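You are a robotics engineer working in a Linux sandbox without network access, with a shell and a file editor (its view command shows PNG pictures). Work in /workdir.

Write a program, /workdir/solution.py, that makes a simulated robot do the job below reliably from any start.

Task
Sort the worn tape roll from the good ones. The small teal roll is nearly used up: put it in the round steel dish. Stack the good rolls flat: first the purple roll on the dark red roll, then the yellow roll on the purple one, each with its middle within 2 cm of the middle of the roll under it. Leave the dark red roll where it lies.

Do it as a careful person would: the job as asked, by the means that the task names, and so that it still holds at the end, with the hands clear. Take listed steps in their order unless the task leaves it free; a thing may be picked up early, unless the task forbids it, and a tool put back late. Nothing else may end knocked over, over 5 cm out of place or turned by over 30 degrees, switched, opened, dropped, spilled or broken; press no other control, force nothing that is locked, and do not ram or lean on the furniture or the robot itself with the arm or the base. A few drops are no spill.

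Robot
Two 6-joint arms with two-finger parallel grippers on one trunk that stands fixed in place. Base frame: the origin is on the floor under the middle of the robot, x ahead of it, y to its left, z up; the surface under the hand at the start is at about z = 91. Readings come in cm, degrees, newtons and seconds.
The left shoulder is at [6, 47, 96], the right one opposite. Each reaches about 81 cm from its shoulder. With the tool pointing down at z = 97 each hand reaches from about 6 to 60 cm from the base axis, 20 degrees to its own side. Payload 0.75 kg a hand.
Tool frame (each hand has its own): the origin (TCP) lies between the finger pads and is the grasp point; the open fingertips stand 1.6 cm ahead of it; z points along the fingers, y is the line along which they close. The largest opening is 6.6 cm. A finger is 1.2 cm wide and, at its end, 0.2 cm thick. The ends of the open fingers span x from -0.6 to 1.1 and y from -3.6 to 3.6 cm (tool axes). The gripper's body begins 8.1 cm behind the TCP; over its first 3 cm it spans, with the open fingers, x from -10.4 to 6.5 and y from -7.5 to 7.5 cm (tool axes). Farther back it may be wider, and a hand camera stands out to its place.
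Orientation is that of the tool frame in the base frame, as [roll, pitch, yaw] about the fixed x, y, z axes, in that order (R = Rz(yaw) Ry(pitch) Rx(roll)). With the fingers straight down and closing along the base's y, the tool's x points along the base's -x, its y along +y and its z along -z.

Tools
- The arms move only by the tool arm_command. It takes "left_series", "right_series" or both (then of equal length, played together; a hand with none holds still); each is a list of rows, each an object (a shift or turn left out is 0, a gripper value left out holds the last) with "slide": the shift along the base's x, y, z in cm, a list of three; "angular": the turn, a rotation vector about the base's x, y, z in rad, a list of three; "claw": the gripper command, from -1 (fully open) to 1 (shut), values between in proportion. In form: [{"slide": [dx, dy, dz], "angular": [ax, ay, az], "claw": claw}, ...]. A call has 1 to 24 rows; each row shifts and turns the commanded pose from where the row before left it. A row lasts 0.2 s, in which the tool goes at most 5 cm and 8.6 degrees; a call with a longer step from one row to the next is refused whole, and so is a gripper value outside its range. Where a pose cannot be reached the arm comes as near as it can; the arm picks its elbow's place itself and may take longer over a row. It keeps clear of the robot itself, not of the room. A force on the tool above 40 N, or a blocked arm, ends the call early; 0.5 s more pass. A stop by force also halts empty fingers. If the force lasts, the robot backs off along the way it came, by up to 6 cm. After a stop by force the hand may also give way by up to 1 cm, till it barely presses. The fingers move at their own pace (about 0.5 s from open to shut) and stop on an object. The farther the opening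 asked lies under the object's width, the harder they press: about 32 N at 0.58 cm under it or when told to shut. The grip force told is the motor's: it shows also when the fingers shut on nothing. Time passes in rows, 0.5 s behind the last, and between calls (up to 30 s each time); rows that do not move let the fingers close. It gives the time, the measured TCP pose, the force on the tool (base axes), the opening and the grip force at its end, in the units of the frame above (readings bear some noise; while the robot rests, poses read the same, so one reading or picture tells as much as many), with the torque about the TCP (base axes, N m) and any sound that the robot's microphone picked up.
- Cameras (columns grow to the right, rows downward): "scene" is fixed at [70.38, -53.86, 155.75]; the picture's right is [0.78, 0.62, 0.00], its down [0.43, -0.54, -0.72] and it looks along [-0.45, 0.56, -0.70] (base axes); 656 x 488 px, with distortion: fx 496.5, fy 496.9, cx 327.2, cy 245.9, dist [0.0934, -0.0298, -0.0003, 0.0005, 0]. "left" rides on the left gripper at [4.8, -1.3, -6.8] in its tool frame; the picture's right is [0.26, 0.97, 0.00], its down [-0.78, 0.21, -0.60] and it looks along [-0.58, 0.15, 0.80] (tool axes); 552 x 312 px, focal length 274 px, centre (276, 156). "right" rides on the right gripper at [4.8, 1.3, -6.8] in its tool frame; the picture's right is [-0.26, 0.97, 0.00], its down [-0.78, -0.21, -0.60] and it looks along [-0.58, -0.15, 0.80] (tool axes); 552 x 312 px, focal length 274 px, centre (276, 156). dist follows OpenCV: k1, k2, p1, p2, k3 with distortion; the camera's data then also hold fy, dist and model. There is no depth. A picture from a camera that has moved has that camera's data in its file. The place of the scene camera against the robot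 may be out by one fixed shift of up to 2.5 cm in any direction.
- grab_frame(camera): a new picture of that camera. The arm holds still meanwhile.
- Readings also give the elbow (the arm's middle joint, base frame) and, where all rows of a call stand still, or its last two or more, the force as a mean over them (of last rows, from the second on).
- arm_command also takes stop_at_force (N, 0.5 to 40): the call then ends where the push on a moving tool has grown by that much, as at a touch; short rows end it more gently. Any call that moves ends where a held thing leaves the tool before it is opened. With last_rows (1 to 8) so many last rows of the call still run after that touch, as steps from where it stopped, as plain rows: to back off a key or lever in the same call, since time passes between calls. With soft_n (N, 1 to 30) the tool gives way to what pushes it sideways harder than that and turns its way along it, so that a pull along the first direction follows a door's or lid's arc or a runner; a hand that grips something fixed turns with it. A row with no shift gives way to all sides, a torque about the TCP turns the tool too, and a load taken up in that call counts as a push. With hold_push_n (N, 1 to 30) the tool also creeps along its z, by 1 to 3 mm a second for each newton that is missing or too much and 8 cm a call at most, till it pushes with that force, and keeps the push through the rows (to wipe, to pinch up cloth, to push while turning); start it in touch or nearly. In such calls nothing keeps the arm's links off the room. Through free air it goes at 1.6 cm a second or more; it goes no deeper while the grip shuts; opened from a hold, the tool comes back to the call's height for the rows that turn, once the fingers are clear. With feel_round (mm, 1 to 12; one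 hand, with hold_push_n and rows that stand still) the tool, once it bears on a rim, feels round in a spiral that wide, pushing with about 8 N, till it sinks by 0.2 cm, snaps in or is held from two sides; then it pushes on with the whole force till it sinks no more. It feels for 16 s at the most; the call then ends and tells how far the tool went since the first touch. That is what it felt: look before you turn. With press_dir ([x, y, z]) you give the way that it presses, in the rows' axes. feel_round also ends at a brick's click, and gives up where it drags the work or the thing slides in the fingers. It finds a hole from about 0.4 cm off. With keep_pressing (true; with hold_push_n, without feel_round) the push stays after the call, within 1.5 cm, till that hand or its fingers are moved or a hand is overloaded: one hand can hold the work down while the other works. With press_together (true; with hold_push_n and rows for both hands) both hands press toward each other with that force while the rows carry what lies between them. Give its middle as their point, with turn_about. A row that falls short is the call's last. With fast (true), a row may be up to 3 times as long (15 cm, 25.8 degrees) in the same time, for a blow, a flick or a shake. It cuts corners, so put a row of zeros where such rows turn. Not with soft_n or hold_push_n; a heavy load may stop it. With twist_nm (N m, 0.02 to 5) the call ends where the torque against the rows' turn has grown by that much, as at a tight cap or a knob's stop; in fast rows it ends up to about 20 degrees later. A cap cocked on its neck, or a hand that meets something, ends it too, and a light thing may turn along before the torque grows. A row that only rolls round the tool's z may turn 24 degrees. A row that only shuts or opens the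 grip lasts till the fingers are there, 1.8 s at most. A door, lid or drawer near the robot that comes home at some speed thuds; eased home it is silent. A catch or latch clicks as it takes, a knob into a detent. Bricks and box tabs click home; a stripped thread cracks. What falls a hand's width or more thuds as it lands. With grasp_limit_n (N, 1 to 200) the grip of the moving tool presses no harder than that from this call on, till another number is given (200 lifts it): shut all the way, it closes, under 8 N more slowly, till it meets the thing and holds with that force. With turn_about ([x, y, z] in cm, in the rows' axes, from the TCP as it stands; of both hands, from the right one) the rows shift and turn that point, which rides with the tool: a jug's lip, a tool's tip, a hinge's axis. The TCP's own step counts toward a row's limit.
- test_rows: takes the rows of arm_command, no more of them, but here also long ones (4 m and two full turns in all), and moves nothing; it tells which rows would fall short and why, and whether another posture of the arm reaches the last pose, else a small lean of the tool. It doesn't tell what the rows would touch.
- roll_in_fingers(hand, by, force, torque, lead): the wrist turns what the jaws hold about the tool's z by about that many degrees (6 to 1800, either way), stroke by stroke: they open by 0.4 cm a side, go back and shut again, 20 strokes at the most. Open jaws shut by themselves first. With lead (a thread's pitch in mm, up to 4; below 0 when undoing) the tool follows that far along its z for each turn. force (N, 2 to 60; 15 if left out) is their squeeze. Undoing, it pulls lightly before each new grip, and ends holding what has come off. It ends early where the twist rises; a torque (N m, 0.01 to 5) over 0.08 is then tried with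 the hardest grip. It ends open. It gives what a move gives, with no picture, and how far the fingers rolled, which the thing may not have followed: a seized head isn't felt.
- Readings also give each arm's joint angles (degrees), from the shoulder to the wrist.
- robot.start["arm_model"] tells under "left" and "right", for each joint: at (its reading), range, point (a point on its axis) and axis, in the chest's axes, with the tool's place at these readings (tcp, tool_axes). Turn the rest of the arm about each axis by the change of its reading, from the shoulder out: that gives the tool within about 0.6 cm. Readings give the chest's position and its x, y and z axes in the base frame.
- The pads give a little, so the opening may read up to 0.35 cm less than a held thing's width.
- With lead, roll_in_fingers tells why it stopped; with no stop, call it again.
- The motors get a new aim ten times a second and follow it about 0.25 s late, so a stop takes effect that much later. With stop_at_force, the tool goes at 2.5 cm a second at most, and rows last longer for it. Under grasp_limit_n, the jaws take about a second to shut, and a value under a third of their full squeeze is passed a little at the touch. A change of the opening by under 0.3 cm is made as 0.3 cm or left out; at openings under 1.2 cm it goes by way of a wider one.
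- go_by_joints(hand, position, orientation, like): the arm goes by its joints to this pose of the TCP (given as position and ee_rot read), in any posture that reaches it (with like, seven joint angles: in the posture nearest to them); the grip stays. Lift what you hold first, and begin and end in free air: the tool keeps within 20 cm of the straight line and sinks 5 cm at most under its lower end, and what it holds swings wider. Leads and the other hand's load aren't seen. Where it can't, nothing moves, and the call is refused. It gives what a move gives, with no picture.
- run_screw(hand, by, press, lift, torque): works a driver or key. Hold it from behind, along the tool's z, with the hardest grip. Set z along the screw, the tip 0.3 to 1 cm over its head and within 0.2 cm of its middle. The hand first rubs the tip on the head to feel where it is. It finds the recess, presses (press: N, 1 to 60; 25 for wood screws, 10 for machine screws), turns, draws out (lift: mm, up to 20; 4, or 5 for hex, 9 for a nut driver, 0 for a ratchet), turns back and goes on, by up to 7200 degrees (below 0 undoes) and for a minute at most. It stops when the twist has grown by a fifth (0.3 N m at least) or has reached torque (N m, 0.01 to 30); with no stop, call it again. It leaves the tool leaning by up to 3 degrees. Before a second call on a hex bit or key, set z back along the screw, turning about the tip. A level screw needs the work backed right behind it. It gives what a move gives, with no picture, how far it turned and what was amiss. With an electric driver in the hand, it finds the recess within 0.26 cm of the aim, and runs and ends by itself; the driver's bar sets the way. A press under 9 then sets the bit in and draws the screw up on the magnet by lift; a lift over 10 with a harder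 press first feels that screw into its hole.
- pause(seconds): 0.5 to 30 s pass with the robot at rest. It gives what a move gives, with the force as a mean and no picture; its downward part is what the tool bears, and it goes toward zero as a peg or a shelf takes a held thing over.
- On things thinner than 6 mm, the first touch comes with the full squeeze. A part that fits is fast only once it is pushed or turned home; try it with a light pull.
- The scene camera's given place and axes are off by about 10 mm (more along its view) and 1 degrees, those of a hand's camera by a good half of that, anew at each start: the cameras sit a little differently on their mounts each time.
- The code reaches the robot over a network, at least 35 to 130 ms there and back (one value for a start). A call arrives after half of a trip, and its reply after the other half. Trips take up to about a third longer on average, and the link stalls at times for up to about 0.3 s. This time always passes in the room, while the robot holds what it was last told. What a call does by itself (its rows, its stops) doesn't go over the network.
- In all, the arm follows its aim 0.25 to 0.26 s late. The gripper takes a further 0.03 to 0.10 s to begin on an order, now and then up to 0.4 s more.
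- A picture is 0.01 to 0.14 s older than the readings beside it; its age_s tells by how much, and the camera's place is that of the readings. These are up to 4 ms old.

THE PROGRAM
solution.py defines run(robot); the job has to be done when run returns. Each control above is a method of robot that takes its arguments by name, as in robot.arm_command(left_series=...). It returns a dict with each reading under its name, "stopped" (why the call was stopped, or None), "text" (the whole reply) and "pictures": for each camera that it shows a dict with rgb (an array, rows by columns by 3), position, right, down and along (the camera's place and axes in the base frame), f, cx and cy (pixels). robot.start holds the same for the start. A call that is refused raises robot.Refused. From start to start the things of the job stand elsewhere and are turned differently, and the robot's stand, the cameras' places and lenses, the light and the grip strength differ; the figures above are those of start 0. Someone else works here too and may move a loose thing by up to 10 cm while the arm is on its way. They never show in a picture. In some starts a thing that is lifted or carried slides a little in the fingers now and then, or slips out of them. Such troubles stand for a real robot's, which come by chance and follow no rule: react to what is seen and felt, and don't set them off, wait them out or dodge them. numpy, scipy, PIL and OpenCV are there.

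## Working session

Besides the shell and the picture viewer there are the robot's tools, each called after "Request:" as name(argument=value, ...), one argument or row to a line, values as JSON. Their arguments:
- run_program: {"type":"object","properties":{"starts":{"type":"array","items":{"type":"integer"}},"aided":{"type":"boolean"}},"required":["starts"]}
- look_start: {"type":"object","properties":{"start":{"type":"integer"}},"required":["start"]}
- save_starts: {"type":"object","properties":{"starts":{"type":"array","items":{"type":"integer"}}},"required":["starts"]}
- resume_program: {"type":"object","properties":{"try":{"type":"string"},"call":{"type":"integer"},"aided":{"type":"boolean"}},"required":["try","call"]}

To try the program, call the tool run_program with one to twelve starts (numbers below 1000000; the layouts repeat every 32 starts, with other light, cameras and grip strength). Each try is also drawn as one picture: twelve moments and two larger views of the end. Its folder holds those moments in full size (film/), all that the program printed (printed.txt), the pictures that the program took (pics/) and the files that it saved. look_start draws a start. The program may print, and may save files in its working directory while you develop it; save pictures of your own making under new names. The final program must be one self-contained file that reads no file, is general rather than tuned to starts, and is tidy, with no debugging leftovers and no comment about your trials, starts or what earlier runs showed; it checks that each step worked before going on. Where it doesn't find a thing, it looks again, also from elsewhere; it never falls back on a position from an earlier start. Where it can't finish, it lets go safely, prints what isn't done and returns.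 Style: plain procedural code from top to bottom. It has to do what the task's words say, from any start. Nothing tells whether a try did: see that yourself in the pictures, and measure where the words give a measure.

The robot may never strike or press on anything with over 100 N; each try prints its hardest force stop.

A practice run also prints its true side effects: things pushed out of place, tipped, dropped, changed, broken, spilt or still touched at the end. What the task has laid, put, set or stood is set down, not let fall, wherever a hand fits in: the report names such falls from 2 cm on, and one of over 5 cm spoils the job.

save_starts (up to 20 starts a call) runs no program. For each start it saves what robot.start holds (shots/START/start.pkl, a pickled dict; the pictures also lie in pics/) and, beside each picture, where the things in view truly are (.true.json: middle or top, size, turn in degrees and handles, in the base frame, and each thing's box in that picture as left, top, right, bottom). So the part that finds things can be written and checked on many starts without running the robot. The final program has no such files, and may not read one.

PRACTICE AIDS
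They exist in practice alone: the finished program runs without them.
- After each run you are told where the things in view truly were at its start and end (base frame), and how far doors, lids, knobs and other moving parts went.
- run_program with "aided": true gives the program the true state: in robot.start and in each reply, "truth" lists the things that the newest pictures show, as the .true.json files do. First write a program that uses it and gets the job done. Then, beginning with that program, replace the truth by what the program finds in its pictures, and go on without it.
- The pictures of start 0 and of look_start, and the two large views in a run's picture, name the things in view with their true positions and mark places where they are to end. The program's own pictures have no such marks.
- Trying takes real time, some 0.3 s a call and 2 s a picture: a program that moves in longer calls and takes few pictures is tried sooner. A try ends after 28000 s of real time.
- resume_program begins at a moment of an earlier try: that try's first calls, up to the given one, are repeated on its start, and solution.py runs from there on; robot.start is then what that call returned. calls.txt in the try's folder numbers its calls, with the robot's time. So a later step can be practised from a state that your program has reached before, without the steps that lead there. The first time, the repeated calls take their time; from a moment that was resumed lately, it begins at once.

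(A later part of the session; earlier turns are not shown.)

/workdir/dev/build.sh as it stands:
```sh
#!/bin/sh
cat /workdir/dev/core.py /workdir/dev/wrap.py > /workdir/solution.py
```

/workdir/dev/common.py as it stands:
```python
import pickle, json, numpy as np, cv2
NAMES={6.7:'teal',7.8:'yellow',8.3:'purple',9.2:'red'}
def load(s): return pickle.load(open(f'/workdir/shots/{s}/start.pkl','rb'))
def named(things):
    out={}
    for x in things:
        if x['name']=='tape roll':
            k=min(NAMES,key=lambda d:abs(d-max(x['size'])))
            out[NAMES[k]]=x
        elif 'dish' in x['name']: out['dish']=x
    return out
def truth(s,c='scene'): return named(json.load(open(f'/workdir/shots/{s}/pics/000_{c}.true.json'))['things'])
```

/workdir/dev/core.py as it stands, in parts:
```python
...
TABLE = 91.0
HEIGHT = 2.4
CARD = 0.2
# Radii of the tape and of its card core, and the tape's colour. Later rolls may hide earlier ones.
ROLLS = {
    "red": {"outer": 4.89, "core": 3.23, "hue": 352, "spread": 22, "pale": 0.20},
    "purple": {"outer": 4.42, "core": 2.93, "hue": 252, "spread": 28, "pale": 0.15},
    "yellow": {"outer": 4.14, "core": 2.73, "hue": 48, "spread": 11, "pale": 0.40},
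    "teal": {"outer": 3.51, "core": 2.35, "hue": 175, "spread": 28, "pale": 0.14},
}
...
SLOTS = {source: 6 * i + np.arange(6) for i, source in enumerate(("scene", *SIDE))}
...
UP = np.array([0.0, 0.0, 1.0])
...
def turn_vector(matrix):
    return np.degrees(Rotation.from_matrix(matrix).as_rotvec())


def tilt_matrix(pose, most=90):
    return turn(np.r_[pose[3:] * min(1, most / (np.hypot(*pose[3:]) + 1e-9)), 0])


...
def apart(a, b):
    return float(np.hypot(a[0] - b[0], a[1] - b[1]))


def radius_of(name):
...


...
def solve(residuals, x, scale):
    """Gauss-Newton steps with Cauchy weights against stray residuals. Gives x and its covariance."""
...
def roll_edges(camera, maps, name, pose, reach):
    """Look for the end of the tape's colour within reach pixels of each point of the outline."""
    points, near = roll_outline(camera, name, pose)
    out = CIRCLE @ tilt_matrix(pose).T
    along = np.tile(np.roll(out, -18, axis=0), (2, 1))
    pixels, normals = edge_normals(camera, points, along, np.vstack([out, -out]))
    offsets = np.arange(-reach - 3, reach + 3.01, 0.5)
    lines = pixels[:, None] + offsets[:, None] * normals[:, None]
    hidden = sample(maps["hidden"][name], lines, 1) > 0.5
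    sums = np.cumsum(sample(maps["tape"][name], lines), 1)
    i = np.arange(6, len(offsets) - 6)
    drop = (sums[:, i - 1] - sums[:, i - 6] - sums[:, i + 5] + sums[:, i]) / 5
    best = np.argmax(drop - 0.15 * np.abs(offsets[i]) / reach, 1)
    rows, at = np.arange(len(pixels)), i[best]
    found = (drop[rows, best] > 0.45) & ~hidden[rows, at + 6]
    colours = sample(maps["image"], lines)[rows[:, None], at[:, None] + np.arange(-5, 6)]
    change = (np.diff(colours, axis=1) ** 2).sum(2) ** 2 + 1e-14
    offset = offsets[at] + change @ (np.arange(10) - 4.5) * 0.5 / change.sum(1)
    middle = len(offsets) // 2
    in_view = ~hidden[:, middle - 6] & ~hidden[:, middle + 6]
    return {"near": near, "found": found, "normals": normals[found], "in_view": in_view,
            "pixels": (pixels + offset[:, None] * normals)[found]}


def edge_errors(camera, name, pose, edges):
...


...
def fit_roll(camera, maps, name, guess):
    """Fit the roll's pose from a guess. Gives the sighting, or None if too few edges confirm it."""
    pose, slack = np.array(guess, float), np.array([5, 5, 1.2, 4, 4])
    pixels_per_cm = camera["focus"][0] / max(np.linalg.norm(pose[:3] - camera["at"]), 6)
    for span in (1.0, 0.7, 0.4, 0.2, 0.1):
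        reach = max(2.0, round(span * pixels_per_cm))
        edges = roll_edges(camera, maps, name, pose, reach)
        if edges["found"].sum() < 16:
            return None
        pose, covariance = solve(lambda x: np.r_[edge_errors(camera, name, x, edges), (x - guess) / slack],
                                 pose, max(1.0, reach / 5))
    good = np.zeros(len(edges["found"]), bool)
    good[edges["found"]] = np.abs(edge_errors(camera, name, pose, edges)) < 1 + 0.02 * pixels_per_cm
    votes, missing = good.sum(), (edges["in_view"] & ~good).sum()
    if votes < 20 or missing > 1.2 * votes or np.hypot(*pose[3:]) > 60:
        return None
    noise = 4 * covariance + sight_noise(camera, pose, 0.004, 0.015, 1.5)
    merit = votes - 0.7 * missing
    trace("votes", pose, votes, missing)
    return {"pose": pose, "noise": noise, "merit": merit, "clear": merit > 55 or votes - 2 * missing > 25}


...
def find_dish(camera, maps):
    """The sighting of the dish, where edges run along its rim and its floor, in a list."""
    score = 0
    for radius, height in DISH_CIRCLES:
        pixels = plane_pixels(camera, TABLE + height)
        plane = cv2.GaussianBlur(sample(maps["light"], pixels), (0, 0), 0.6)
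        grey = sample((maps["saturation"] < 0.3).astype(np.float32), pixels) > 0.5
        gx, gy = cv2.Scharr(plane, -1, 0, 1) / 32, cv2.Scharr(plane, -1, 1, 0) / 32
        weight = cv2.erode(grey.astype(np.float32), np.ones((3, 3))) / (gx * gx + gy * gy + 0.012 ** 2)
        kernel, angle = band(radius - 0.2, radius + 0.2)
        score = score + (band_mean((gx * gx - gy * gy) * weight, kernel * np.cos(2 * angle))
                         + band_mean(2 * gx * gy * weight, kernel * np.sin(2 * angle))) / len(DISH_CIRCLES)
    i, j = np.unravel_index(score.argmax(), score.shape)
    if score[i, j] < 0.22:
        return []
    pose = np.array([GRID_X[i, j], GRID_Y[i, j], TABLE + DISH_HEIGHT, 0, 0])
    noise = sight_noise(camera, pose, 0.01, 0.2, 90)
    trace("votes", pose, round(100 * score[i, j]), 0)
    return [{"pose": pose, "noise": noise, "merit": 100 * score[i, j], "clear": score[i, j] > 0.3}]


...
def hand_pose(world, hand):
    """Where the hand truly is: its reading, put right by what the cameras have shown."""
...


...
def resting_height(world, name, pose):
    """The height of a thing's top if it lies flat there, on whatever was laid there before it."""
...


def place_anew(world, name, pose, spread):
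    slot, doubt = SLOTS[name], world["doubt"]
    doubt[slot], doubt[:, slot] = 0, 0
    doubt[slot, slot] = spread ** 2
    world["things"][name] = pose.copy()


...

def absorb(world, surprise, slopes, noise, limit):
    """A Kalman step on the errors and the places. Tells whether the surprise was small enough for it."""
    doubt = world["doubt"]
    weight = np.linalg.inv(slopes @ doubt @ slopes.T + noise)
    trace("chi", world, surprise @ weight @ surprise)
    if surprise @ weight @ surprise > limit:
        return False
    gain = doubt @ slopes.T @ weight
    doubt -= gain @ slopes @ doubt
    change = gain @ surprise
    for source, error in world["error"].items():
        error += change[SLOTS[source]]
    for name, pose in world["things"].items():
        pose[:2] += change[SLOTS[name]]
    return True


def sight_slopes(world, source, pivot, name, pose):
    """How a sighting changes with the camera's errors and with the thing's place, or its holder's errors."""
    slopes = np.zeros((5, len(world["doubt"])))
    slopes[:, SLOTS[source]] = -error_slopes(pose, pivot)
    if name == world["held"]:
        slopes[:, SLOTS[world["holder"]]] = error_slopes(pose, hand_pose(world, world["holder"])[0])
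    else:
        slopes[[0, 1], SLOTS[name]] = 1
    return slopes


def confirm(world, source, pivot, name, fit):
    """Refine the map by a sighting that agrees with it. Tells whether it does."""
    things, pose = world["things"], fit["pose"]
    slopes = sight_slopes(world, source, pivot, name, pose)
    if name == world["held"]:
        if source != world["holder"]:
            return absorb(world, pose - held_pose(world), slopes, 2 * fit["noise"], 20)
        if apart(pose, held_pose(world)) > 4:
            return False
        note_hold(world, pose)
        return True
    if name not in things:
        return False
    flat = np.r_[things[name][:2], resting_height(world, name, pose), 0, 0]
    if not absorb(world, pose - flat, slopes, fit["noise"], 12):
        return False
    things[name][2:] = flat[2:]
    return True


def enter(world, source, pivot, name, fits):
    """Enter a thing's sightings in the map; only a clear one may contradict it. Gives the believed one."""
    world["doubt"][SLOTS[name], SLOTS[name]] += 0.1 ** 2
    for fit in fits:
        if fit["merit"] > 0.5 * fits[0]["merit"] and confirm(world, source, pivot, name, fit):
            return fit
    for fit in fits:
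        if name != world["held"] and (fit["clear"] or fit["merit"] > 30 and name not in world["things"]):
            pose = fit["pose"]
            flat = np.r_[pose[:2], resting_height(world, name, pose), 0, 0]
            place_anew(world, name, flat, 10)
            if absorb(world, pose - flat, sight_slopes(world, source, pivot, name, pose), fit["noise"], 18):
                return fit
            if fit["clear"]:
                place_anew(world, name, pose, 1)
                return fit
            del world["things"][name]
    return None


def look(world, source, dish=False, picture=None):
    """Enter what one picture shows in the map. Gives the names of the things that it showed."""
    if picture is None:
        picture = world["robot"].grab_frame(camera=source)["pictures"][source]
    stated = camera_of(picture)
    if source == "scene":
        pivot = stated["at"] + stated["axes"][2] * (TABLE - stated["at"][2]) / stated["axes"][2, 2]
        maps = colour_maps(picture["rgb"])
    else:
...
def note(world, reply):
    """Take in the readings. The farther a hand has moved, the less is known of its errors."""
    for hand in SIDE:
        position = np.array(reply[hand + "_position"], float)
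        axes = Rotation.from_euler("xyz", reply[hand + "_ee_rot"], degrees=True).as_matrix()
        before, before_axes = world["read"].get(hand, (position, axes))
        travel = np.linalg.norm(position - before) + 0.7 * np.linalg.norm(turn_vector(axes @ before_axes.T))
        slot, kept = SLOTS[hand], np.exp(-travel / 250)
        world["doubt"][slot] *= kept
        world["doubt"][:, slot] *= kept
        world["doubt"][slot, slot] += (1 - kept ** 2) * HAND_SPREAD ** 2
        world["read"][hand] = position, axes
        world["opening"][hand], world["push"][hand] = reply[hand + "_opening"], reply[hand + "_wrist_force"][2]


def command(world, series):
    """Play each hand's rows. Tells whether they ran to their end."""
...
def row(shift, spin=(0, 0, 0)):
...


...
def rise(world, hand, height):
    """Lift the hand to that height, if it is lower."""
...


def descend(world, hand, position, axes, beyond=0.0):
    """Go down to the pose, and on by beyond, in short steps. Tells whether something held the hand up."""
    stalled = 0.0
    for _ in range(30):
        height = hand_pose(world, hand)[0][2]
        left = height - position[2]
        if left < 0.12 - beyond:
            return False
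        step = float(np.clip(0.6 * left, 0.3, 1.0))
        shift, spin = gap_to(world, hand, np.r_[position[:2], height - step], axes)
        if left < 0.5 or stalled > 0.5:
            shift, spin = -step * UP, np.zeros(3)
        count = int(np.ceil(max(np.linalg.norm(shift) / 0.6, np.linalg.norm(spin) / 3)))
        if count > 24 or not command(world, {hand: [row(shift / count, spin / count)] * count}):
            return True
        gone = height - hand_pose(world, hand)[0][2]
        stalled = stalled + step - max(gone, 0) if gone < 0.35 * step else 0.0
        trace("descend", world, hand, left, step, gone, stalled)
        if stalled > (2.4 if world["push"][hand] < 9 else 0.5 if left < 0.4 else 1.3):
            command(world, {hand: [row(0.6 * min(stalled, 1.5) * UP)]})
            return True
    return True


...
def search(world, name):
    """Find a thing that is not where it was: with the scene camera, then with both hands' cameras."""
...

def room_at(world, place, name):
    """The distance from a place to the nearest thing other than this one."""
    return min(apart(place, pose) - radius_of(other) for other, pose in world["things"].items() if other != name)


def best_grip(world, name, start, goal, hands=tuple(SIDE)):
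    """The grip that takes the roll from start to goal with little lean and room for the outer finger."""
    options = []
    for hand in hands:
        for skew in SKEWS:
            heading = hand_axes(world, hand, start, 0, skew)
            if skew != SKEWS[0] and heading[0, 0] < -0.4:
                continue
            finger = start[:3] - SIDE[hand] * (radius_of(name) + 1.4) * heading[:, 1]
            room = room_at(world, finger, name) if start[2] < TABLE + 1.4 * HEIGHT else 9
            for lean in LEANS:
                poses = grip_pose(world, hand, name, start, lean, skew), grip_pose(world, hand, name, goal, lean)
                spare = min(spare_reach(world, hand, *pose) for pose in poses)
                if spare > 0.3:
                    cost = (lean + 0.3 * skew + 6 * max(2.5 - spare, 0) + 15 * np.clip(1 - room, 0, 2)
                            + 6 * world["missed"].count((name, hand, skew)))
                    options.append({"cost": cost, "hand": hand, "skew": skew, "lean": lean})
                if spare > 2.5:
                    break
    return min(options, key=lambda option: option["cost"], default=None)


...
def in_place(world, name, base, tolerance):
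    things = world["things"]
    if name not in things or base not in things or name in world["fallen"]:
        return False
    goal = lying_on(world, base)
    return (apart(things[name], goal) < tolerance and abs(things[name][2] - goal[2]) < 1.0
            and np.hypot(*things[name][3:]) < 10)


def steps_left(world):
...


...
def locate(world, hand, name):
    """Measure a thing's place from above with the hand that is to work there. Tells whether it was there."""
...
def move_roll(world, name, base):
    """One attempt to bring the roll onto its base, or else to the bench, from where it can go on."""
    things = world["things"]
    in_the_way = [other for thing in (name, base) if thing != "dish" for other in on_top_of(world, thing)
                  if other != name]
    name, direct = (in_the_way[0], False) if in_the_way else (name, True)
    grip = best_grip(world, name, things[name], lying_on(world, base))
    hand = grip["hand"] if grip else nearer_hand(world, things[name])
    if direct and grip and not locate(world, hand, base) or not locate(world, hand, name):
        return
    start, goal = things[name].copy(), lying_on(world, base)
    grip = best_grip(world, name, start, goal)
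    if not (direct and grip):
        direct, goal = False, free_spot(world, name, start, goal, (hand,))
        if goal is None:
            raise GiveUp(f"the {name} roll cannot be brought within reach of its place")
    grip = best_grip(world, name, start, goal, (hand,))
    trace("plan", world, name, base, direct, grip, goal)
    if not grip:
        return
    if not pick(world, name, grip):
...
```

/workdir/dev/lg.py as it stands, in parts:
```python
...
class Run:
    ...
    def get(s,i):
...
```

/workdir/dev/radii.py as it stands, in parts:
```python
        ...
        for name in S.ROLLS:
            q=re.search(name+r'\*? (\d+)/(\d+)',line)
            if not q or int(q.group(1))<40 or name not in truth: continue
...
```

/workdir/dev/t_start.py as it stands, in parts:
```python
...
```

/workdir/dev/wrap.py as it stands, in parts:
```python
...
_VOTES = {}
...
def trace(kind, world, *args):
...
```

```bash
cd /workdir/dev && python3 - <<'EOF'
s=open('core.py').read()
a='''    change = (np.diff(colours, axis=1) ** 2).sum(2) ** 2 + 1e-14
'''
b='''    change = (np.diff(colours - LUMA * colours.mean(2, keepdims=True), axis=1) ** 2).sum(2) ** 2 + 1e-14
'''
assert a in s
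s=s.replace(a,b).replace("CARD = 0.2\n","CARD = 0.2\nLUMA = 0.0\n")
open('core.py','w').write(s)
EOF
./build.sh; cat > edgevar.py <<'EOF'
from lg import *
import collections
from scipy.optimize import least_squares
res=collections.defaultdict(list)
for run in sys.argv[1:]:
    r=Run(run)
    for i in range(1,len(r.pics)):
        if i>40: break
        line=r.lines[i]
        src,rgb,cam,m,truth=r.get(i)
        if src=='scene': continue
        for name in S.ROLLS:
            q=re.search(name+r'\*? (\d+)/(\d+)',line)
            if not q or int(q.group(1))<40 or name not in truth: continue
            t=truth[name]
            if name=='teal' and t['centre'][2]>93: continue
            if any(o!=name and o!='dish' and truth[o]['centre'][2]>t['centre'][2]+1 and S.apart(truth[o]['centre'],t['centre'])<8 for o in truth): continue
            g=np.r_[np.add(t['centre'],[0,0,1.2]),0,0]
            for lum in (0.0,0.75,1.0):
                S.LUMA=lum
                R0=dict(S.ROLLS[name]); fit=S.fit_roll(cam,m,name,g)
                if not fit: continue
                v=list(map(int,S._VOTES[fit['pose'].tobytes()].split('/')))
                x=np.r_[fit['pose'],R0['core']]
                rng=np.linalg.norm(g[:3]-cam['at'])
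                for reach in (5,3):
                    S.ROLLS[name]['core']=x[5]; ed=S.roll_edges(cam,m,name,x[:5],reach)
                    def f(x):
                        S.ROLLS[name]['core']=x[5]
                        return np.r_[S.edge_errors(cam,name,x[:5],ed),x[3:5]/4]
                    o=least_squares(f,x,loss='soft_l1'); x=o.x
                S.ROLLS[name].update(R0)
                res[name,lum].append((rng,x[5],x[2]-g[2],x[3],x[4],np.mean(np.minimum(np.abs(o.fun),3)),*v))
for (name,lum),v in sorted(res.items()):
    a=np.array(v)
    for lo,hi in ((0,16),(16,26),(26,60)):
        k=(a[:,0]>lo)&(a[:,0]<=hi)
        if k.any(): print(name,lum,'range',lo,hi,k.sum(),'core %.3f+-%.3f dz %.2f+-%.2f tilt %.1f,%.1f +-%.1f,%.1f res %.2f votes %.0f/%.0f'%(a[k,1].mean(),a[k,1].std(),a[k,2].mean(),a[k,2].std(),a[k,3].mean(),a[k,4].mean(),a[k,3].std(),a[k,4].std(),a[k,5].mean(),a[k,6].mean(),a[k,7].mean()))
EOF
python3 edgevar.py 008_start3 008_start6 008_start7 008_start8 008_start9 008_start10 008_start11 008_start12 007_start4 007_start5
```

```text
purple 0.0 range 0 16 52 core 2.922+-0.009 dz 0.01+-0.06 tilt 0.6,-0.6 +-0.7,0.7 res 0.29 votes 71/3
purple 0.0 range 16 26 34 core 2.907+-0.025 dz 0.13+-0.12 tilt -0.4,-0.3 +-1.6,1.3 res 0.25 votes 104/7
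purple 0.0 range 26 60 35 core 2.892+-0.041 dz 0.21+-0.34 tilt 0.2,0.3 +-0.8,1.0 res 0.29 votes 114/2
purple 0.75 range 0 16 52 core 2.925+-0.008 dz 0.01+-0.06 tilt 0.6,-0.6 +-0.7,0.7 res 0.26 votes 71/3
purple 0.75 range 16 26 34 core 2.926+-0.016 dz 0.08+-0.12 tilt -0.1,-0.5 +-1.5,0.9 res 0.18 votes 106/5
purple 0.75 range 26 60 35 core 2.947+-0.027 dz 0.17+-0.34 tilt 0.1,0.1 +-0.6,0.8 res 0.21 votes 115/1
purple 1.0 range 0 16 52 core 2.935+-0.010 dz -0.02+-0.05 tilt 0.5,-0.5 +-0.8,0.8 res 0.26 votes 72/2
purple 1.0 range 16 26 34 core 2.955+-0.014 dz -0.03+-0.15 tilt -0.3,-0.8 +-1.6,1.2 res 0.17 votes 107/4
purple 1.0 range 26 60 35 core 3.010+-0.035 dz -0.10+-0.63 tilt -0.3,-0.4 +-0.7,0.9 res 0.22 votes 114/3
red 0.0 range 16 26 12 core 3.173+-0.012 dz 0.36+-0.12 tilt -0.9,1.0 +-0.9,1.0 res 0.27 votes 117/7
red 0.0 range 26 60 4 core 3.106+-0.036 dz 0.16+-0.57 tilt -1.3,0.2 +-3.5,1.3 res 0.40 votes 66/4
red 0.75 range 16 26 12 core 3.187+-0.013 dz 0.33+-0.13 tilt -1.1,0.7 +-0.9,0.9 res 0.24 votes 119/4
red 0.75 range 26 60 4 core 3.129+-0.025 dz 0.19+-0.50 tilt -1.3,-0.0 +-3.3,1.2 res 0.38 votes 66/3
red 1.0 range 16 26 12 core 3.235+-0.011 dz 0.26+-0.15 tilt -1.1,-1.5 +-1.0,0.5 res 0.18 votes 119/0
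red 1.0 range 26 60 4 core 3.240+-0.056 dz 0.20+-0.39 tilt -1.1,-1.0 +-2.5,1.0 res 0.33 votes 67/3
teal 0.0 range 0 16 22 core 2.350+-0.006 dz 0.01+-0.05 tilt -0.5,-0.9 +-0.5,0.7 res 0.29 votes 95/0
teal 0.0 range 16 26 11 core 2.294+-0.009 dz 0.21+-0.13 tilt -1.5,1.3 +-0.5,0.7 res 0.34 votes 122/8
teal 0.0 range 26 60 7 core 2.235+-0.026 dz -0.09+-0.41 tilt -0.5,1.1 +-0.8,1.2 res 0.24 votes 93/7
teal 0.75 range 0 16 22 core 2.357+-0.005 dz 0.00+-0.05 tilt -0.5,-0.9 +-0.4,0.8 res 0.27 votes 95/0
teal 0.75 range 16 26 11 core 2.368+-0.013 dz 0.13+-0.13 tilt -0.6,-1.7 +-0.3,0.6 res 0.15 votes 129/0
teal 0.75 range 26 60 7 core 2.375+-0.026 dz -0.05+-0.43 tilt -0.2,-0.1 +-0.6,1.0 res 0.18 votes 99/0
teal 1.0 range 0 16 22 core 2.361+-0.006 dz -0.00+-0.05 tilt -0.6,-0.9 +-0.6,0.7 res 0.29 votes 95/0
teal 1.0 range 16 26 11 core 2.386+-0.012 dz 0.08+-0.14 tilt -0.3,-2.0 +-0.3,0.8 res 0.13 votes 128/0
teal 1.0 range 26 60 7 core 2.446+-0.020 dz -0.37+-0.49 tilt -0.1,-0.6 +-0.5,1.0 res 0.16 votes 99/3
yellow 0.0 range 0 16 64 core 2.716+-0.029 dz -0.01+-0.12 tilt 1.2,-0.2 +-2.4,1.6 res 0.42 votes 66/12
yellow 0.0 range 16 26 27 core 2.613+-0.021 dz -0.16+-0.71 tilt -1.4,0.5 +-2.9,2.6 res 0.38 votes 77/32
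yellow 0.0 range 26 60 56 core 2.592+-0.025 dz 0.15+-0.22 tilt -0.2,-0.8 +-0.9,1.7 res 0.21 votes 98/18
yellow 0.75 range 0 16 64 core 2.742+-0.012 dz -0.02+-0.12 tilt 1.4,-0.7 +-2.3,1.3 res 0.27 votes 70/6
yellow 0.75 range 16 26 27 core 2.708+-0.015 dz -0.14+-0.59 tilt -1.2,-0.0 +-2.6,2.2 res 0.24 votes 98/5
yellow 0.75 range 26 60 56 core 2.693+-0.013 dz 0.17+-0.26 tilt -0.1,-0.3 +-0.9,1.3 res 0.19 votes 109/7
yellow 1.0 range 0 16 64 core 2.747+-0.010 dz -0.03+-0.12 tilt 1.4,-0.7 +-2.3,1.3 res 0.26 votes 70/6
yellow 1.0 range 16 26 27 core 2.734+-0.014 dz -0.15+-0.56 tilt -0.8,-1.1 +-2.6,1.7 res 0.19 votes 98/4
yellow 1.0 range 26 60 56 core 2.739+-0.011 dz 0.12+-0.26 tilt -0.1,-0.6 +-0.9,1.3 res 0.18 votes 109/7
```

```bash
cd /workdir/dev && python3 - <<'EOF'
s=open('core.py').read()
def rep(a,b,n=1):
    global s
    assert s.count(a)==n,(a,s.count(a))
    s=s.replace(a,b)
rep("LUMA = 0.0\n","")
rep('''    change = (np.diff(colours - LUMA * colours.mean(2, keepdims=True), axis=1) ** 2).sum(2) ** 2 + 1e-14
''','''    tints = colours - 0.8 * colours.mean(2, keepdims=True)
    change = (np.diff(tints, axis=1) ** 2).sum(2) ** 2 + 1e-14
''')
rep('"outer": 4.89, "core": 3.23','"outer": 4.92, "core": 3.24')
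rep('"outer": 4.14, "core": 2.73','"outer": 4.14, "core": 2.74')
rep('"outer": 3.51, "core": 2.35','"outer": 3.51, "core": 2.36')
rep('''    return {"pose": pose, "noise": noise, "merit": merit, "clear": merit > 55 or votes - 2 * missing > 25}
''','''    return {"pose": pose, "noise": noise, "merit": merit, "clear": merit > 55 or votes - 2 * missing > 25,
            "whole": good.reshape(2, -1).sum(1).min() > 14}
''')
rep('''"clear": score[i, j] > 0.3}]''','''"clear": score[i, j] > 0.3, "whole": False}]''')
a=s.index('def absorb('); b=s.index('def sight_slopes(')
s=s[:a]+'''def misfit(world, surprise, slopes, noise):
    """How unlikely a surprise is, as a chi-square."""
    trace("chi", world, surprise @ np.linalg.solve(slopes @ world["doubt"] @ slopes.T + noise, surprise))
    return surprise @ np.linalg.solve(slopes @ world["doubt"] @ slopes.T + noise, surprise)


def absorb(world, surprise, slopes, noise, limit=np.inf):
    """A Kalman step on the errors and the places. Tells whether the surprise was small enough for it."""
    doubt, oddness = world["doubt"], misfit(world, surprise, slopes, noise)
    if oddness > limit:
        return False
    gain = doubt @ slopes.T @ np.linalg.inv(slopes @ doubt @ slopes.T + noise * max(1, oddness / 8))
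    doubt -= gain @ slopes @ doubt
    change = gain @ surprise
    for source, error in world["error"].items():
        error += change[SLOTS[source]]
    for name, pose in world["things"].items():
        pose[:2] += change[SLOTS[name]]
    return True


'''+s[b:]
rep('''resting_height(world, name, pose), 0, 0]
    if not absorb(world, pose - flat, slopes, fit["noise"], 12):''','''resting_height(world, name, things[name]), 0, 0]
    if not absorb(world, pose - flat, slopes, fit["noise"], 12):''')
a=s.index('def enter('); b=s.index('def look(')
s=s[:a]+'''def relocate(world, source, pivot, name, fit):
    """Put a thing where it is sighted, if it can lie so: flat, or leaning on another. Tells whether it can."""
    pose = fit["pose"]
    slopes = sight_slopes(world, source, pivot, name, pose)
    flat = np.r_[pose[:2], resting_height(world, name, pose), 0, 0]
    alone = room_at(world, pose, name) > radius_of(name)
    if misfit(world, pose - flat, slopes, fit["noise"] + np.diag([100, 100, 0, 0, 0])) < (50 if alone else 18):
        place_anew(world, name, flat, 10)
        return absorb(world, pose - flat, slopes, fit["noise"])
    up = tilt_matrix(pose)[:, 2]
    lowest = pose[2] - HEIGHT * up[2] - radius_of(name) * np.hypot(*up[:2])
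    if alone or not (fit["clear"] and fit["whole"] and TABLE - 1 < lowest < TABLE + 3 * HEIGHT):
        return False
    place_anew(world, name, pose, 1)
    return True


def enter(world, source, pivot, name, fits):
    """Enter a thing's sightings in the map; only a clear one may contradict it. Gives the believed one."""
    world["doubt"][SLOTS[name], SLOTS[name]] += 0.1 ** 2
    for fit in fits:
        if fit["merit"] > 0.5 * fits[0]["merit"] and confirm(world, source, pivot, name, fit):
            return fit
    for fit in fits:
        weighty = fit["clear"] or fit["merit"] > 30 and name not in world["things"]
        if weighty and name != world["held"] and relocate(world, source, pivot, name, fit):
            return fit
    return None


'''+s[b:]
a=s.index('def room_at('); b=s.index('def best_grip(')
s=s[:a]+s[b:]
rep('''def place_anew(''','''def room_at(world, place, name):
    """The distance from a place to the nearest thing other than this one."""
    return min((apart(place, pose) - radius_of(other) for other, pose in world["things"].items() if other != name),
               default=np.inf)


def place_anew(''')
rep("+ 0.7 * np.linalg.norm(turn_vector(axes @ before_axes.T))","+ 1.5 * np.linalg.norm(turn_vector(axes @ before_axes.T))")
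rep('''            command(world, {hand: [row(0.6 * min(stalled, 1.5) * UP)]})
''','''            ease_off(world, hand)
''')
rep('''def descend(''','''def ease_off(world, hand):
    """Take the pressure off a hand that bears on something, till it just begins to rise."""
    height = hand_pose(world, hand)[0][2]
    for step in (0.7, 0.4, 0.3, 0.3, 0.3, 0.3, 0.3, 0.3, 0.3):
        command(world, {hand: [row(step * UP)]})
        trace("descend", world, hand, -step, step, height - hand_pose(world, hand)[0][2], 0)
        if hand_pose(world, hand)[0][2] > height + 0.1:
            return


def descend(''')
rep('''    things = world["things"]
    in_the_way = [''','''    things, step = world["things"], (name, base)
    in_the_way = [''')
rep('''not locate(world, hand, name):
        return
''','''not locate(world, hand, name):
        return
    if steps_left(world)[:1] != [step]:
        return
''')
open('core.py','w').write(s)
EOF
./build.sh; python3 t_start.py | grep -E "NONE|!|no\)"
```

```text
11 1.6s teal:0.4 purple:0.2 yellow:0.1 red:0.3 dish:0.2 | scene t:127/1 y(no):71/68 p:112/19 r:115/24 d:59/0
12 1.5s teal:0.4 purple:NONE yellow:0.2 red:0.3 dish:0.6 | scene t:122/4 y:117/16 r:106/31 d:74/0
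16 1.5s teal:0.7 purple:0.6 yellow:0.5 red:NONE dish:0.9 | scene y:97/26 p:136/6 r(no):62/63 d:85/0
17 1.6s teal:0.5 purple:0.4 yellow:0.3 red:0.4 dish:0.9 | scene t:122/0 y:94/42 p(no):66/59 r:101/20 d:74/0
```

Request:
run_program(
  starts=[14,15,16,17,18,19,20,21],
  aided=true,
)

```text
start 14: the program ran to its end; ended at 171 s after 149 calls; force stops 0; side effects: none; picture: runs/009_start14/film.png
truly, at the start (base frame, cm): tape roll middle [30.3, -2.9, 92.2], turned -33.0 degrees; steel parts dish middle [38.2, 14.0, 93.1], turned 65.0 degrees; tape roll middle [32.8, -16.4, 92.2], turned 52.0 degrees; tape roll middle [45.0, -8.0, 92.2], turned -90.0 degrees; tape roll middle [46.0, -22.0, 92.2], turned -90.0 degrees; 19 mm wrench middle [36.7, -34.5, 91.4], turned -46.0 degrees; 13 mm wrench middle [32.7, -38.9, 91.4], turned -68.0 degrees; tool box lid middle [62.7, -38.5, 101.1], turned to -0.0 degrees (shut 0.0, open 105.0); sanding block middle [65.5, -37.0, 103.5], turned -66.0 degrees; tool box middle [62.8, -38.5, 95.6], turned -68.0 degrees; drill bit case lid middle [64.5, -3.5, 103.2], turned to -0.0 degrees (shut 0.0, open 105.0); work lamp middle [39.3, -60.8, 96.4], turned -66.0 degrees; second drawer middle [46.1, -3.9, 75.7], slid to 0.0 (shut 0.0, open 42.0); drill bit case middle [64.5, -3.5, 96.9], turned -88.0 degrees; basket middle [64.5, -3.5, 96.2], turned -88.0 degrees
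truly, at the end (base frame, cm): tape roll middle [38.4, 14.6, 93.6], turned -13.0 degrees; steel parts dish middle [38.2, 14.0, 93.1], turned 65.0 degrees; tape roll middle [44.7, -8.3, 94.6], turned 51.0 degrees; tape roll middle [45.0, -8.0, 92.2], turned -90.0 degrees; tape roll middle [44.5, -8.2, 97.0], turned -73.0 degrees; 13 mm wrench middle [32.7, -38.9, 91.4], turned -68.0 degrees; 19 mm wrench middle [36.7, -34.5, 91.4], turned -46.0 degrees; tool box lid middle [62.7, -38.5, 101.1], turned to -0.0 degrees (shut 0.0, open 105.0); sanding block middle [65.5, -37.0, 103.5], turned -66.0 degrees; tool box middle [62.8, -38.5, 95.6], turned -68.0 degrees; first drawer middle [46.1, 43.4, 75.7], slid to 0.0 (shut 0.0, open 42.0)
truly, parts that move: tool box lid turns from 0 (shut) to 105 (open) degrees: -0 at the start, -0 to -0 on the way, -0 at the end; drill bit case lid turns from 0 (shut) to 105 (open) degrees: -0 at the start, -0 to -0 on the way, -0 at the end; second drawer slides from 0 (shut) to 420 (open) mm: 0 at the start, 0 to 0 on the way, 0 at the end; first drawer slides from 0 (shut) to 420 (open) mm: 0 at the start, 0 to 0 on the way, 0 at the end
picks 3 searches 0 moved 0 stops 0 notes 0

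start 15: the program ran to its end; ended at 183 s after 148 calls; force stops 0; side effects: none; picture: runs/009_start15/film.png
truly, at the start (base frame, cm): tape roll middle [36.4, -0.2, 92.2], turned -83.0 degrees; steel parts dish middle [43.6, 13.4, 93.1], turned -91.0 degrees; tape roll middle [35.0, -18.4, 92.2], turned 167.0 degrees; tape roll middle [47.8, -10.6, 92.2], turned 173.0 degrees; tape roll middle [49.8, -25.3, 92.2], turned -98.0 degrees; 19 mm wrench middle [41.7, -34.5, 91.4], turned -46.0 degrees; 13 mm wrench middle [37.7, -38.9, 91.4], turned -68.0 degrees; tool box lid middle [67.7, -38.5, 101.1], turned to -0.0 degrees (shut 0.0, open 105.0); work lamp middle [44.3, -60.8, 96.4], turned -66.0 degrees; tool box middle [67.8, -38.5, 95.6], turned -68.0 degrees; second drawer middle [51.1, -3.9, 75.7], slid to 0.0 (shut 0.0, open 42.0); drill bit case lid middle [69.5, -3.5, 103.2], turned to -0.0 degrees (shut 0.0, open 105.0); drill bit case middle [69.5, -3.5, 96.9], turned -88.0 degrees; basket middle [69.5, -3.5, 96.2], turned -88.0 degrees
truly, at the end (base frame, cm): tape roll middle [43.7, 14.4, 93.6], turned -67.0 degrees; steel parts dish middle [43.6, 13.4, 93.1], turned -91.0 degrees; tape roll middle [47.8, -10.8, 94.6], turned 169.0 degrees; tape roll middle [47.8, -10.6, 92.2], turned 173.0 degrees; tape roll middle [47.7, -10.9, 97.0], turned -77.0 degrees; 13 mm wrench middle [37.7, -38.9, 91.4], turned -68.0 degrees; 19 mm wrench middle [41.7, -34.5, 91.4], turned -46.0 degrees; work lamp middle [44.3, -60.8, 96.4], turned -66.0 degrees; tool box lid middle [67.7, -38.5, 101.1], turned to -0.0 degrees (shut 0.0, open 105.0); tool box middle [67.8, -38.5, 95.6], turned -68.0 degrees
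truly, parts that move: tool box lid turns from 0 (shut) to 105 (open) degrees: -0 at the start, -0 to -0 on the way, -0 at the end; second drawer slides from 0 (shut) to 420 (open) mm: 0 at the start, 0 to 0 on the way, 0 at the end; drill bit case lid turns from 0 (shut) to 105 (open) degrees: -0 at the start, -0 to -0 on the way, -0 at the end; first drawer slides from 0 (shut) to 420 (open) mm: 0 at the start, 0 to 0 on the way, 0 at the end
picks 3 searches 0 moved 0 stops 0 notes 0

start 16: the program ran to its end; ended at 211 s after 167 calls; force stops 0; side effects: none; picture: runs/009_start16/film.png
truly, at the start (base frame, cm): tape roll middle [31.1, 7.1, 92.2], turned -5.0 degrees; steel parts dish middle [36.2, 25.5, 93.1], turned 59.0 degrees; tape roll middle [33.3, -13.1, 92.2], turned -127.0 degrees; tape roll middle [41.2, 3.3, 92.2], turned -86.0 degrees; tape roll middle [46.0, -17.0, 92.2], turned -90.0 degrees; 19 mm wrench middle [36.7, -29.5, 91.4], turned -46.0 degrees; 13 mm wrench middle [32.7, -33.9, 91.4], turned -68.0 degrees; drill bit case lid middle [64.5, 1.5, 103.2], turned to -0.0 degrees (shut 0.0, open 105.0); drill bit case middle [64.5, 1.5, 96.9], turned -88.0 degrees; basket middle [64.5, 1.5, 96.2], turned -88.0 degrees; second drawer middle [46.1, 1.1, 75.7], slid to 0.0 (shut 0.0, open 42.0); tool box lid middle [62.7, -33.5, 101.1], turned to -0.0 degrees (shut 0.0, open 105.0); tool box middle [62.8, -33.5, 95.6], turned -68.0 degrees
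truly, at the end (base frame, cm): tape roll middle [36.5, 26.2, 93.6], turned 15.0 degrees; steel parts dish middle [36.2, 25.5, 93.1], turned 59.0 degrees; tape roll middle [41.1, 3.6, 94.6], turned -94.0 degrees; tape roll middle [41.3, 3.4, 92.2], turned -86.0 degrees; tape roll middle [41.2, 3.4, 97.0], turned -69.0 degrees; 13 mm wrench middle [32.7, -33.9, 91.4], turned -68.0 degrees; 19 mm wrench middle [36.7, -29.5, 91.4], turned -46.0 degrees; lamp button middle [40.3, -58.5, 99.9], slid to -0.0 (shut 0.0, open 0.2); work lamp middle [39.3, -55.8, 96.4], turned -66.0 degrees; tool box lid middle [62.7, -33.5, 101.1], turned to -0.0 degrees (shut 0.0, open 105.0); tool box middle [62.8, -33.5, 95.6], turned -68.0 degrees; 22 mm wrench middle [43.6, -70.2, 92.9], turned -16.0 degrees; 19 mm wrench middle [42.5, -70.8, 92.4], turned 10.0 degrees; circuit tester middle [31.9, -76.4, 92.0], turned -57.0 degrees; 19 mm wrench middle [41.9, -75.4, 94.9], turned 4.0 degrees
truly, parts that move: drill bit case lid turns from 0 (shut) to 105 (open) degrees: -0 at the start, -0 to -0 on the way, -0 at the end; second drawer slides from 0 (shut) to 420 (open) mm: 0 at the start, 0 to 0 on the way, 0 at the end; tool box lid turns from 0 (shut) to 105 (open) degrees: -0 at the start, -0 to -0 on the way, -0 at the end; lamp button slides from 0 (shut) to 2 (open) mm: -0 at the start, -0 to -0 on the way, -0 at the end; first drawer slides from 0 (shut) to 420 (open) mm: 0 at the start, 0 to 0 on the way, 0 at the end
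The purple roll slipped out of the fingers.
picks 4 searches 1 moved 0 stops 1 notes 0

start 17: the program ran to its end; ended at 174 s after 148 calls; force stops 0; side effects: none; picture: runs/009_start17/film.png
truly, at the start (base frame, cm): tape roll middle [35.1, 6.4, 92.2], turned 76.0 degrees; steel parts dish middle [39.2, 24.1, 93.1], turned 43.0 degrees; tape roll middle [32.5, -18.3, 92.2], turned 27.0 degrees; tape roll middle [45.0, -8.0, 92.2], turned -90.0 degrees; tape roll middle [44.8, -24.9, 92.2], turned -89.0 degrees; 19 mm wrench middle [36.7, -34.5, 91.4], turned -46.0 degrees; 13 mm wrench middle [32.7, -38.9, 91.4], turned -68.0 degrees; second drawer middle [46.1, -3.9, 75.7], slid to 0.0 (shut 0.0, open 42.0); drill bit case lid middle [64.5, -3.5, 103.2], turned to -0.0 degrees (shut 0.0, open 105.0); drill bit case middle [64.5, -3.5, 96.9], turned -88.0 degrees; basket middle [64.5, -3.5, 96.2], turned -88.0 degrees
truly, at the end (base frame, cm): tape roll middle [39.8, 25.3, 93.6], turned 97.0 degrees; steel parts dish middle [39.2, 24.1, 93.1], turned 43.0 degrees; tape roll middle [44.9, -8.3, 94.6], turned 24.0 degrees; tape roll middle [45.0, -8.0, 92.2], turned -90.0 degrees; tape roll middle [44.6, -8.6, 97.0], turned -74.0 degrees; 13 mm wrench middle [32.7, -38.9, 91.4], turned -68.0 degrees; 19 mm wrench middle [36.7, -34.5, 91.4], turned -46.0 degrees; work lamp middle [39.3, -60.8, 96.4], turned -66.0 degrees; tool box lid middle [62.7, -38.5, 101.1], turned to -0.0 degrees (shut 0.0, open 105.0); sanding block middle [65.5, -37.0, 103.5], turned -66.0 degrees; tool box middle [62.8, -38.5, 95.6], turned -68.0 degrees
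truly, parts that move: second drawer slides from 0 (shut) to 420 (open) mm: 0 at the start, 0 to 0 on the way, 0 at the end; drill bit case lid turns from 0 (shut) to 105 (open) degrees: -0 at the start, -0 to -0 on the way, -0 at the end; tool box lid turns from 0 (shut) to 105 (open) degrees: -0 at the start, -0 to -0 on the way, -0 at the end; first drawer slides from 0 (shut) to 420 (open) mm: 0 at the start, 0 to 0 on the way, 0 at the end
picks 3 searches 0 moved 0 stops 0 notes 0

start 18: the program ran to its end; ended at 169 s after 147 calls; force stops 0; side effects: none; picture: runs/009_start18/film.png
truly, at the start (base frame, cm): tape roll middle [30.7, -0.7, 92.2], turned -15.0 degrees; steel parts dish middle [33.8, 14.8, 93.1], turned -100.0 degrees; tape roll middle [30.9, -13.7, 92.2], turned -8.0 degrees; tape roll middle [43.2, -4.1, 92.2], turned -178.0 degrees; tape roll middle [43.5, -28.6, 92.2], turned 22.0 degrees; 19 mm wrench middle [36.7, -34.5, 91.4], turned -46.0 degrees; 13 mm wrench middle [32.7, -38.9, 91.4], turned -68.0 degrees; tool box lid middle [62.7, -38.5, 101.1], turned to -0.0 degrees (shut 0.0, open 105.0); tool box middle [62.8, -38.5, 95.6], turned -68.0 degrees; drill bit case lid middle [64.5, -3.5, 103.2], turned to -0.0 degrees (shut 0.0, open 105.0); second drawer middle [46.1, -3.9, 75.7], slid to 0.0 (shut 0.0, open 42.0); drill bit case middle [64.5, -3.5, 96.9], turned -88.0 degrees; basket middle [64.5, -3.5, 96.2], turned -88.0 degrees; work lamp middle [39.3, -60.8, 96.4], turned -66.0 degrees
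truly, at the end (base frame, cm): tape roll middle [34.3, 15.2, 93.6], turned -4.0 degrees; steel parts dish middle [33.8, 14.8, 93.1], turned -100.0 degrees; tape roll middle [43.2, -4.3, 94.6], turned -7.0 degrees; tape roll middle [43.2, -4.1, 92.2], turned -178.0 degrees; tape roll middle [43.1, -4.3, 97.0], turned 53.0 degrees; 13 mm wrench middle [32.7, -38.9, 91.4], turned -68.0 degrees; 19 mm wrench middle [36.7, -34.5, 91.4], turned -46.0 degrees; work lamp middle [39.3, -60.8, 96.4], turned -66.0 degrees; tool box lid middle [62.7, -38.5, 101.1], turned to -0.0 degrees (shut 0.0, open 105.0); tool box middle [62.8, -38.5, 95.6], turned -68.0 degrees
truly, parts that move: tool box lid turns from 0 (shut) to 105 (open) degrees: -0 at the start, -0 to -0 on the way, -0 at the end; drill bit case lid turns from 0 (shut) to 105 (open) degrees: -0 at the start, -0 to -0 on the way, -0 at the end; second drawer slides from 0 (shut) to 420 (open) mm: 0 at the start, 0 to 0 on the way, 0 at the end; first drawer slides from 0 (shut) to 420 (open) mm: 0 at the start, 0 to 0 on the way, 0 at the end
picks 3 searches 0 moved 0 stops 0 notes 0

start 19: the program ran to its end; ended at 173 s after 139 calls; force stops 0; side effects: none; picture: runs/009_start19/film.png
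truly, at the start (base frame, cm): tape roll middle [30.0, 4.2, 92.2], turned -170.0 degrees; steel parts dish middle [34.3, 22.9, 93.1], turned 150.0 degrees; tape roll middle [31.4, -10.3, 92.2], turned -153.0 degrees; tape roll middle [45.3, -3.5, 92.2], turned 175.0 degrees; tape roll middle [46.0, -22.0, 92.2], turned -90.0 degrees; 19 mm wrench middle [36.7, -34.6, 91.4], turned -46.0 degrees; 13 mm wrench middle [32.7, -38.9, 91.4], turned -68.0 degrees; drill bit case lid middle [64.5, -3.5, 103.2], turned to -0.0 degrees (shut 0.0, open 105.0); drill bit case middle [64.5, -3.5, 96.9], turned -88.0 degrees; basket middle [64.5, -3.5, 96.2], turned -88.0 degrees; second drawer middle [46.1, -3.9, 75.7], slid to 0.0 (shut 0.0, open 42.0); tool box lid middle [62.7, -38.6, 101.1], turned to -0.0 degrees (shut 0.0, open 105.0); tool box middle [62.8, -38.5, 95.6], turned -68.0 degrees
truly, at the end (base frame, cm): tape roll middle [34.5, 23.5, 93.6], turned -150.0 degrees; steel parts dish middle [34.3, 22.9, 93.1], turned 150.0 degrees; tape roll middle [45.3, -3.7, 94.6], turned -158.0 degrees; tape roll middle [45.3, -3.5, 92.2], turned 175.0 degrees; tape roll middle [45.1, -3.7, 97.0], turned -68.0 degrees; 13 mm wrench middle [32.7, -38.9, 91.4], turned -68.0 degrees; 19 mm wrench middle [36.7, -34.6, 91.4], turned -46.0 degrees; lamp button middle [40.3, -63.5, 99.9], slid to -0.0 (shut 0.0, open 0.2); work lamp middle [39.3, -60.8, 96.4], turned -66.0 degrees; tool box lid middle [62.7, -38.6, 101.1], turned to -0.0 degrees (shut 0.0, open 105.0); tool box middle [62.8, -38.5, 95.6], turned -68.0 degrees; 22 mm wrench middle [43.6, -75.3, 92.9], turned -16.0 degrees; 19 mm wrench middle [42.5, -75.8, 92.4], turned 10.0 degrees
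truly, parts that move: drill bit case lid turns from 0 (shut) to 105 (open) degrees: -0 at the start, -0 to -0 on the way, -0 at the end; second drawer slides from 0 (shut) to 420 (open) mm: 0 at the start, 0 to 0 on the way, 0 at the end; tool box lid turns from 0 (shut) to 105 (open) degrees: -0 at the start, -0 to -0 on the way, -0 at the end; lamp button slides from 0 (shut) to 2 (open) mm: -0 at the start, -0 to -0 on the way, -0 at the end; first drawer slides from 0 (shut) to 420 (open) mm: 0 at the start, 0 to 0 on the way, 0 at the end
picks 3 searches 0 moved 0 stops 0 notes 0

start 20: the program ran to its end; ended at 179 s after 148 calls; force stops 0; side effects: none; picture: runs/009_start20/film.png
truly, at the start (base frame, cm): tape roll middle [30.2, -1.6, 92.2], turned -104.0 degrees; steel parts dish middle [34.4, 15.0, 93.1], turned 35.0 degrees; tape roll middle [32.3, -15.1, 92.2], turned -146.0 degrees; tape roll middle [45.0, -8.0, 92.2], turned -90.0 degrees; tape roll middle [44.3, -25.9, 92.2], turned -3.0 degrees; 19 mm wrench middle [36.7, -34.5, 91.4], turned -46.0 degrees; 13 mm wrench middle [32.7, -38.9, 91.4], turned -68.0 degrees; drill bit case lid middle [64.5, -3.5, 103.2], turned to -0.0 degrees (shut 0.0, open 105.0); second drawer middle [46.1, -3.9, 75.7], slid to 0.0 (shut 0.0, open 42.0); drill bit case middle [64.5, -3.5, 96.9], turned -88.0 degrees; basket middle [64.5, -3.5, 96.2], turned -88.0 degrees; tool box lid middle [62.7, -38.5, 101.1], turned to -0.0 degrees (shut 0.0, open 105.0); sanding block middle [65.5, -37.0, 103.5], turned -66.0 degrees; tool box middle [62.8, -38.5, 95.6], turned -68.0 degrees
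truly, at the end (base frame, cm): tape roll middle [35.4, 15.5, 93.6], turned -89.0 degrees; steel parts dish middle [34.4, 15.0, 93.1], turned 35.0 degrees; tape roll middle [44.9, -8.1, 94.6], turned -150.0 degrees; tape roll middle [45.0, -8.0, 92.2], turned -90.0 degrees; tape roll middle [44.6, -8.4, 97.0], turned 16.0 degrees; 13 mm wrench middle [32.7, -38.9, 91.4], turned -68.0 degrees; 19 mm wrench middle [36.7, -34.5, 91.4], turned -46.0 degrees; work lamp middle [39.3, -60.8, 96.4], turned -66.0 degrees; tool box lid middle [62.7, -38.5, 101.1], turned to -0.0 degrees (shut 0.0, open 105.0); sanding block middle [65.5, -37.0, 103.5], turned -66.0 degrees; tool box middle [62.8, -38.5, 95.6], turned -68.0 degrees
truly, parts that move: drill bit case lid turns from 0 (shut) to 105 (open) degrees: -0 at the start, -0 to -0 on the way, -0 at the end; second drawer slides from 0 (shut) to 420 (open) mm: 0 at the start, 0 to 0 on the way, 0 at the end; tool box lid turns from 0 (shut) to 105 (open) degrees: -0 at the start, -0 to -0 on the way, -0 at the end; first drawer slides from 0 (shut) to 420 (open) mm: 0 at the start, 0 to 0 on the way, 0 at the end
picks 3 searches 0 moved 0 stops 0 notes 0

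start 21: the program ran to its end; ended at 192 s after 164 calls; force stops 0; side effects: none; picture: runs/009_start21/film.png
truly, at the start (base frame, cm): tape roll middle [28.9, 5.8, 92.2], turned -89.0 degrees; steel parts dish middle [37.1, 23.0, 93.1], turned 134.0 degrees; tape roll middle [32.1, -12.0, 92.2], turned 93.0 degrees; tape roll middle [45.0, -8.0, 92.2], turned -90.0 degrees; tape roll middle [46.0, -22.0, 92.2], turned -90.0 degrees; 19 mm wrench middle [36.7, -34.6, 91.4], turned -46.0 degrees; 13 mm wrench middle [32.7, -38.9, 91.4], turned -68.0 degrees; drill bit case lid middle [64.5, -3.5, 103.2], turned to -0.0 degrees (shut 0.0, open 105.0); second drawer middle [46.1, -3.9, 75.7], slid to 0.0 (shut 0.0, open 42.0); tool box lid middle [62.7, -38.6, 101.1], turned to -0.0 degrees (shut 0.0, open 105.0); drill bit case middle [64.5, -3.5, 96.9], turned -88.0 degrees; basket middle [64.5, -3.5, 96.2], turned -88.0 degrees; tool box middle [62.8, -38.5, 95.6], turned -68.0 degrees
truly, at the end (base frame, cm): tape roll middle [37.8, 22.9, 93.6], turned -76.0 degrees; steel parts dish middle [37.1, 23.0, 93.1], turned 134.0 degrees; tape roll middle [45.0, -8.0, 94.6], turned 88.0 degrees; tape roll middle [45.0, -8.0, 92.2], turned -90.0 degrees; tape roll middle [44.9, -8.2, 97.0], turned -74.0 degrees; 13 mm wrench middle [32.7, -38.9, 91.4], turned -68.0 degrees; 19 mm wrench middle [36.7, -34.6, 91.4], turned -46.0 degrees; work lamp middle [39.3, -60.8, 96.4], turned -66.0 degrees; tool box lid middle [62.7, -38.6, 101.1], turned to -0.0 degrees (shut 0.0, open 105.0); tool box middle [62.8, -38.5, 95.6], turned -68.0 degrees
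truly, parts that move: drill bit case lid turns from 0 (shut) to 105 (open) degrees: -0 at the start, -0 to -0 on the way, -0 at the end; second drawer slides from 0 (shut) to 420 (open) mm: 0 at the start, 0 to 0 on the way, 0 at the end; tool box lid turns from 0 (shut) to 105 (open) degrees: -0 at the start, -0 to -0 on the way, -0 at the end; first drawer slides from 0 (shut) to 420 (open) mm: 0 at the start, 0 to 0 on the way, 0 at the end
The teal roll slipped out of the fingers.
picks 4 searches 0 moved 0 stops 1 notes 0
```

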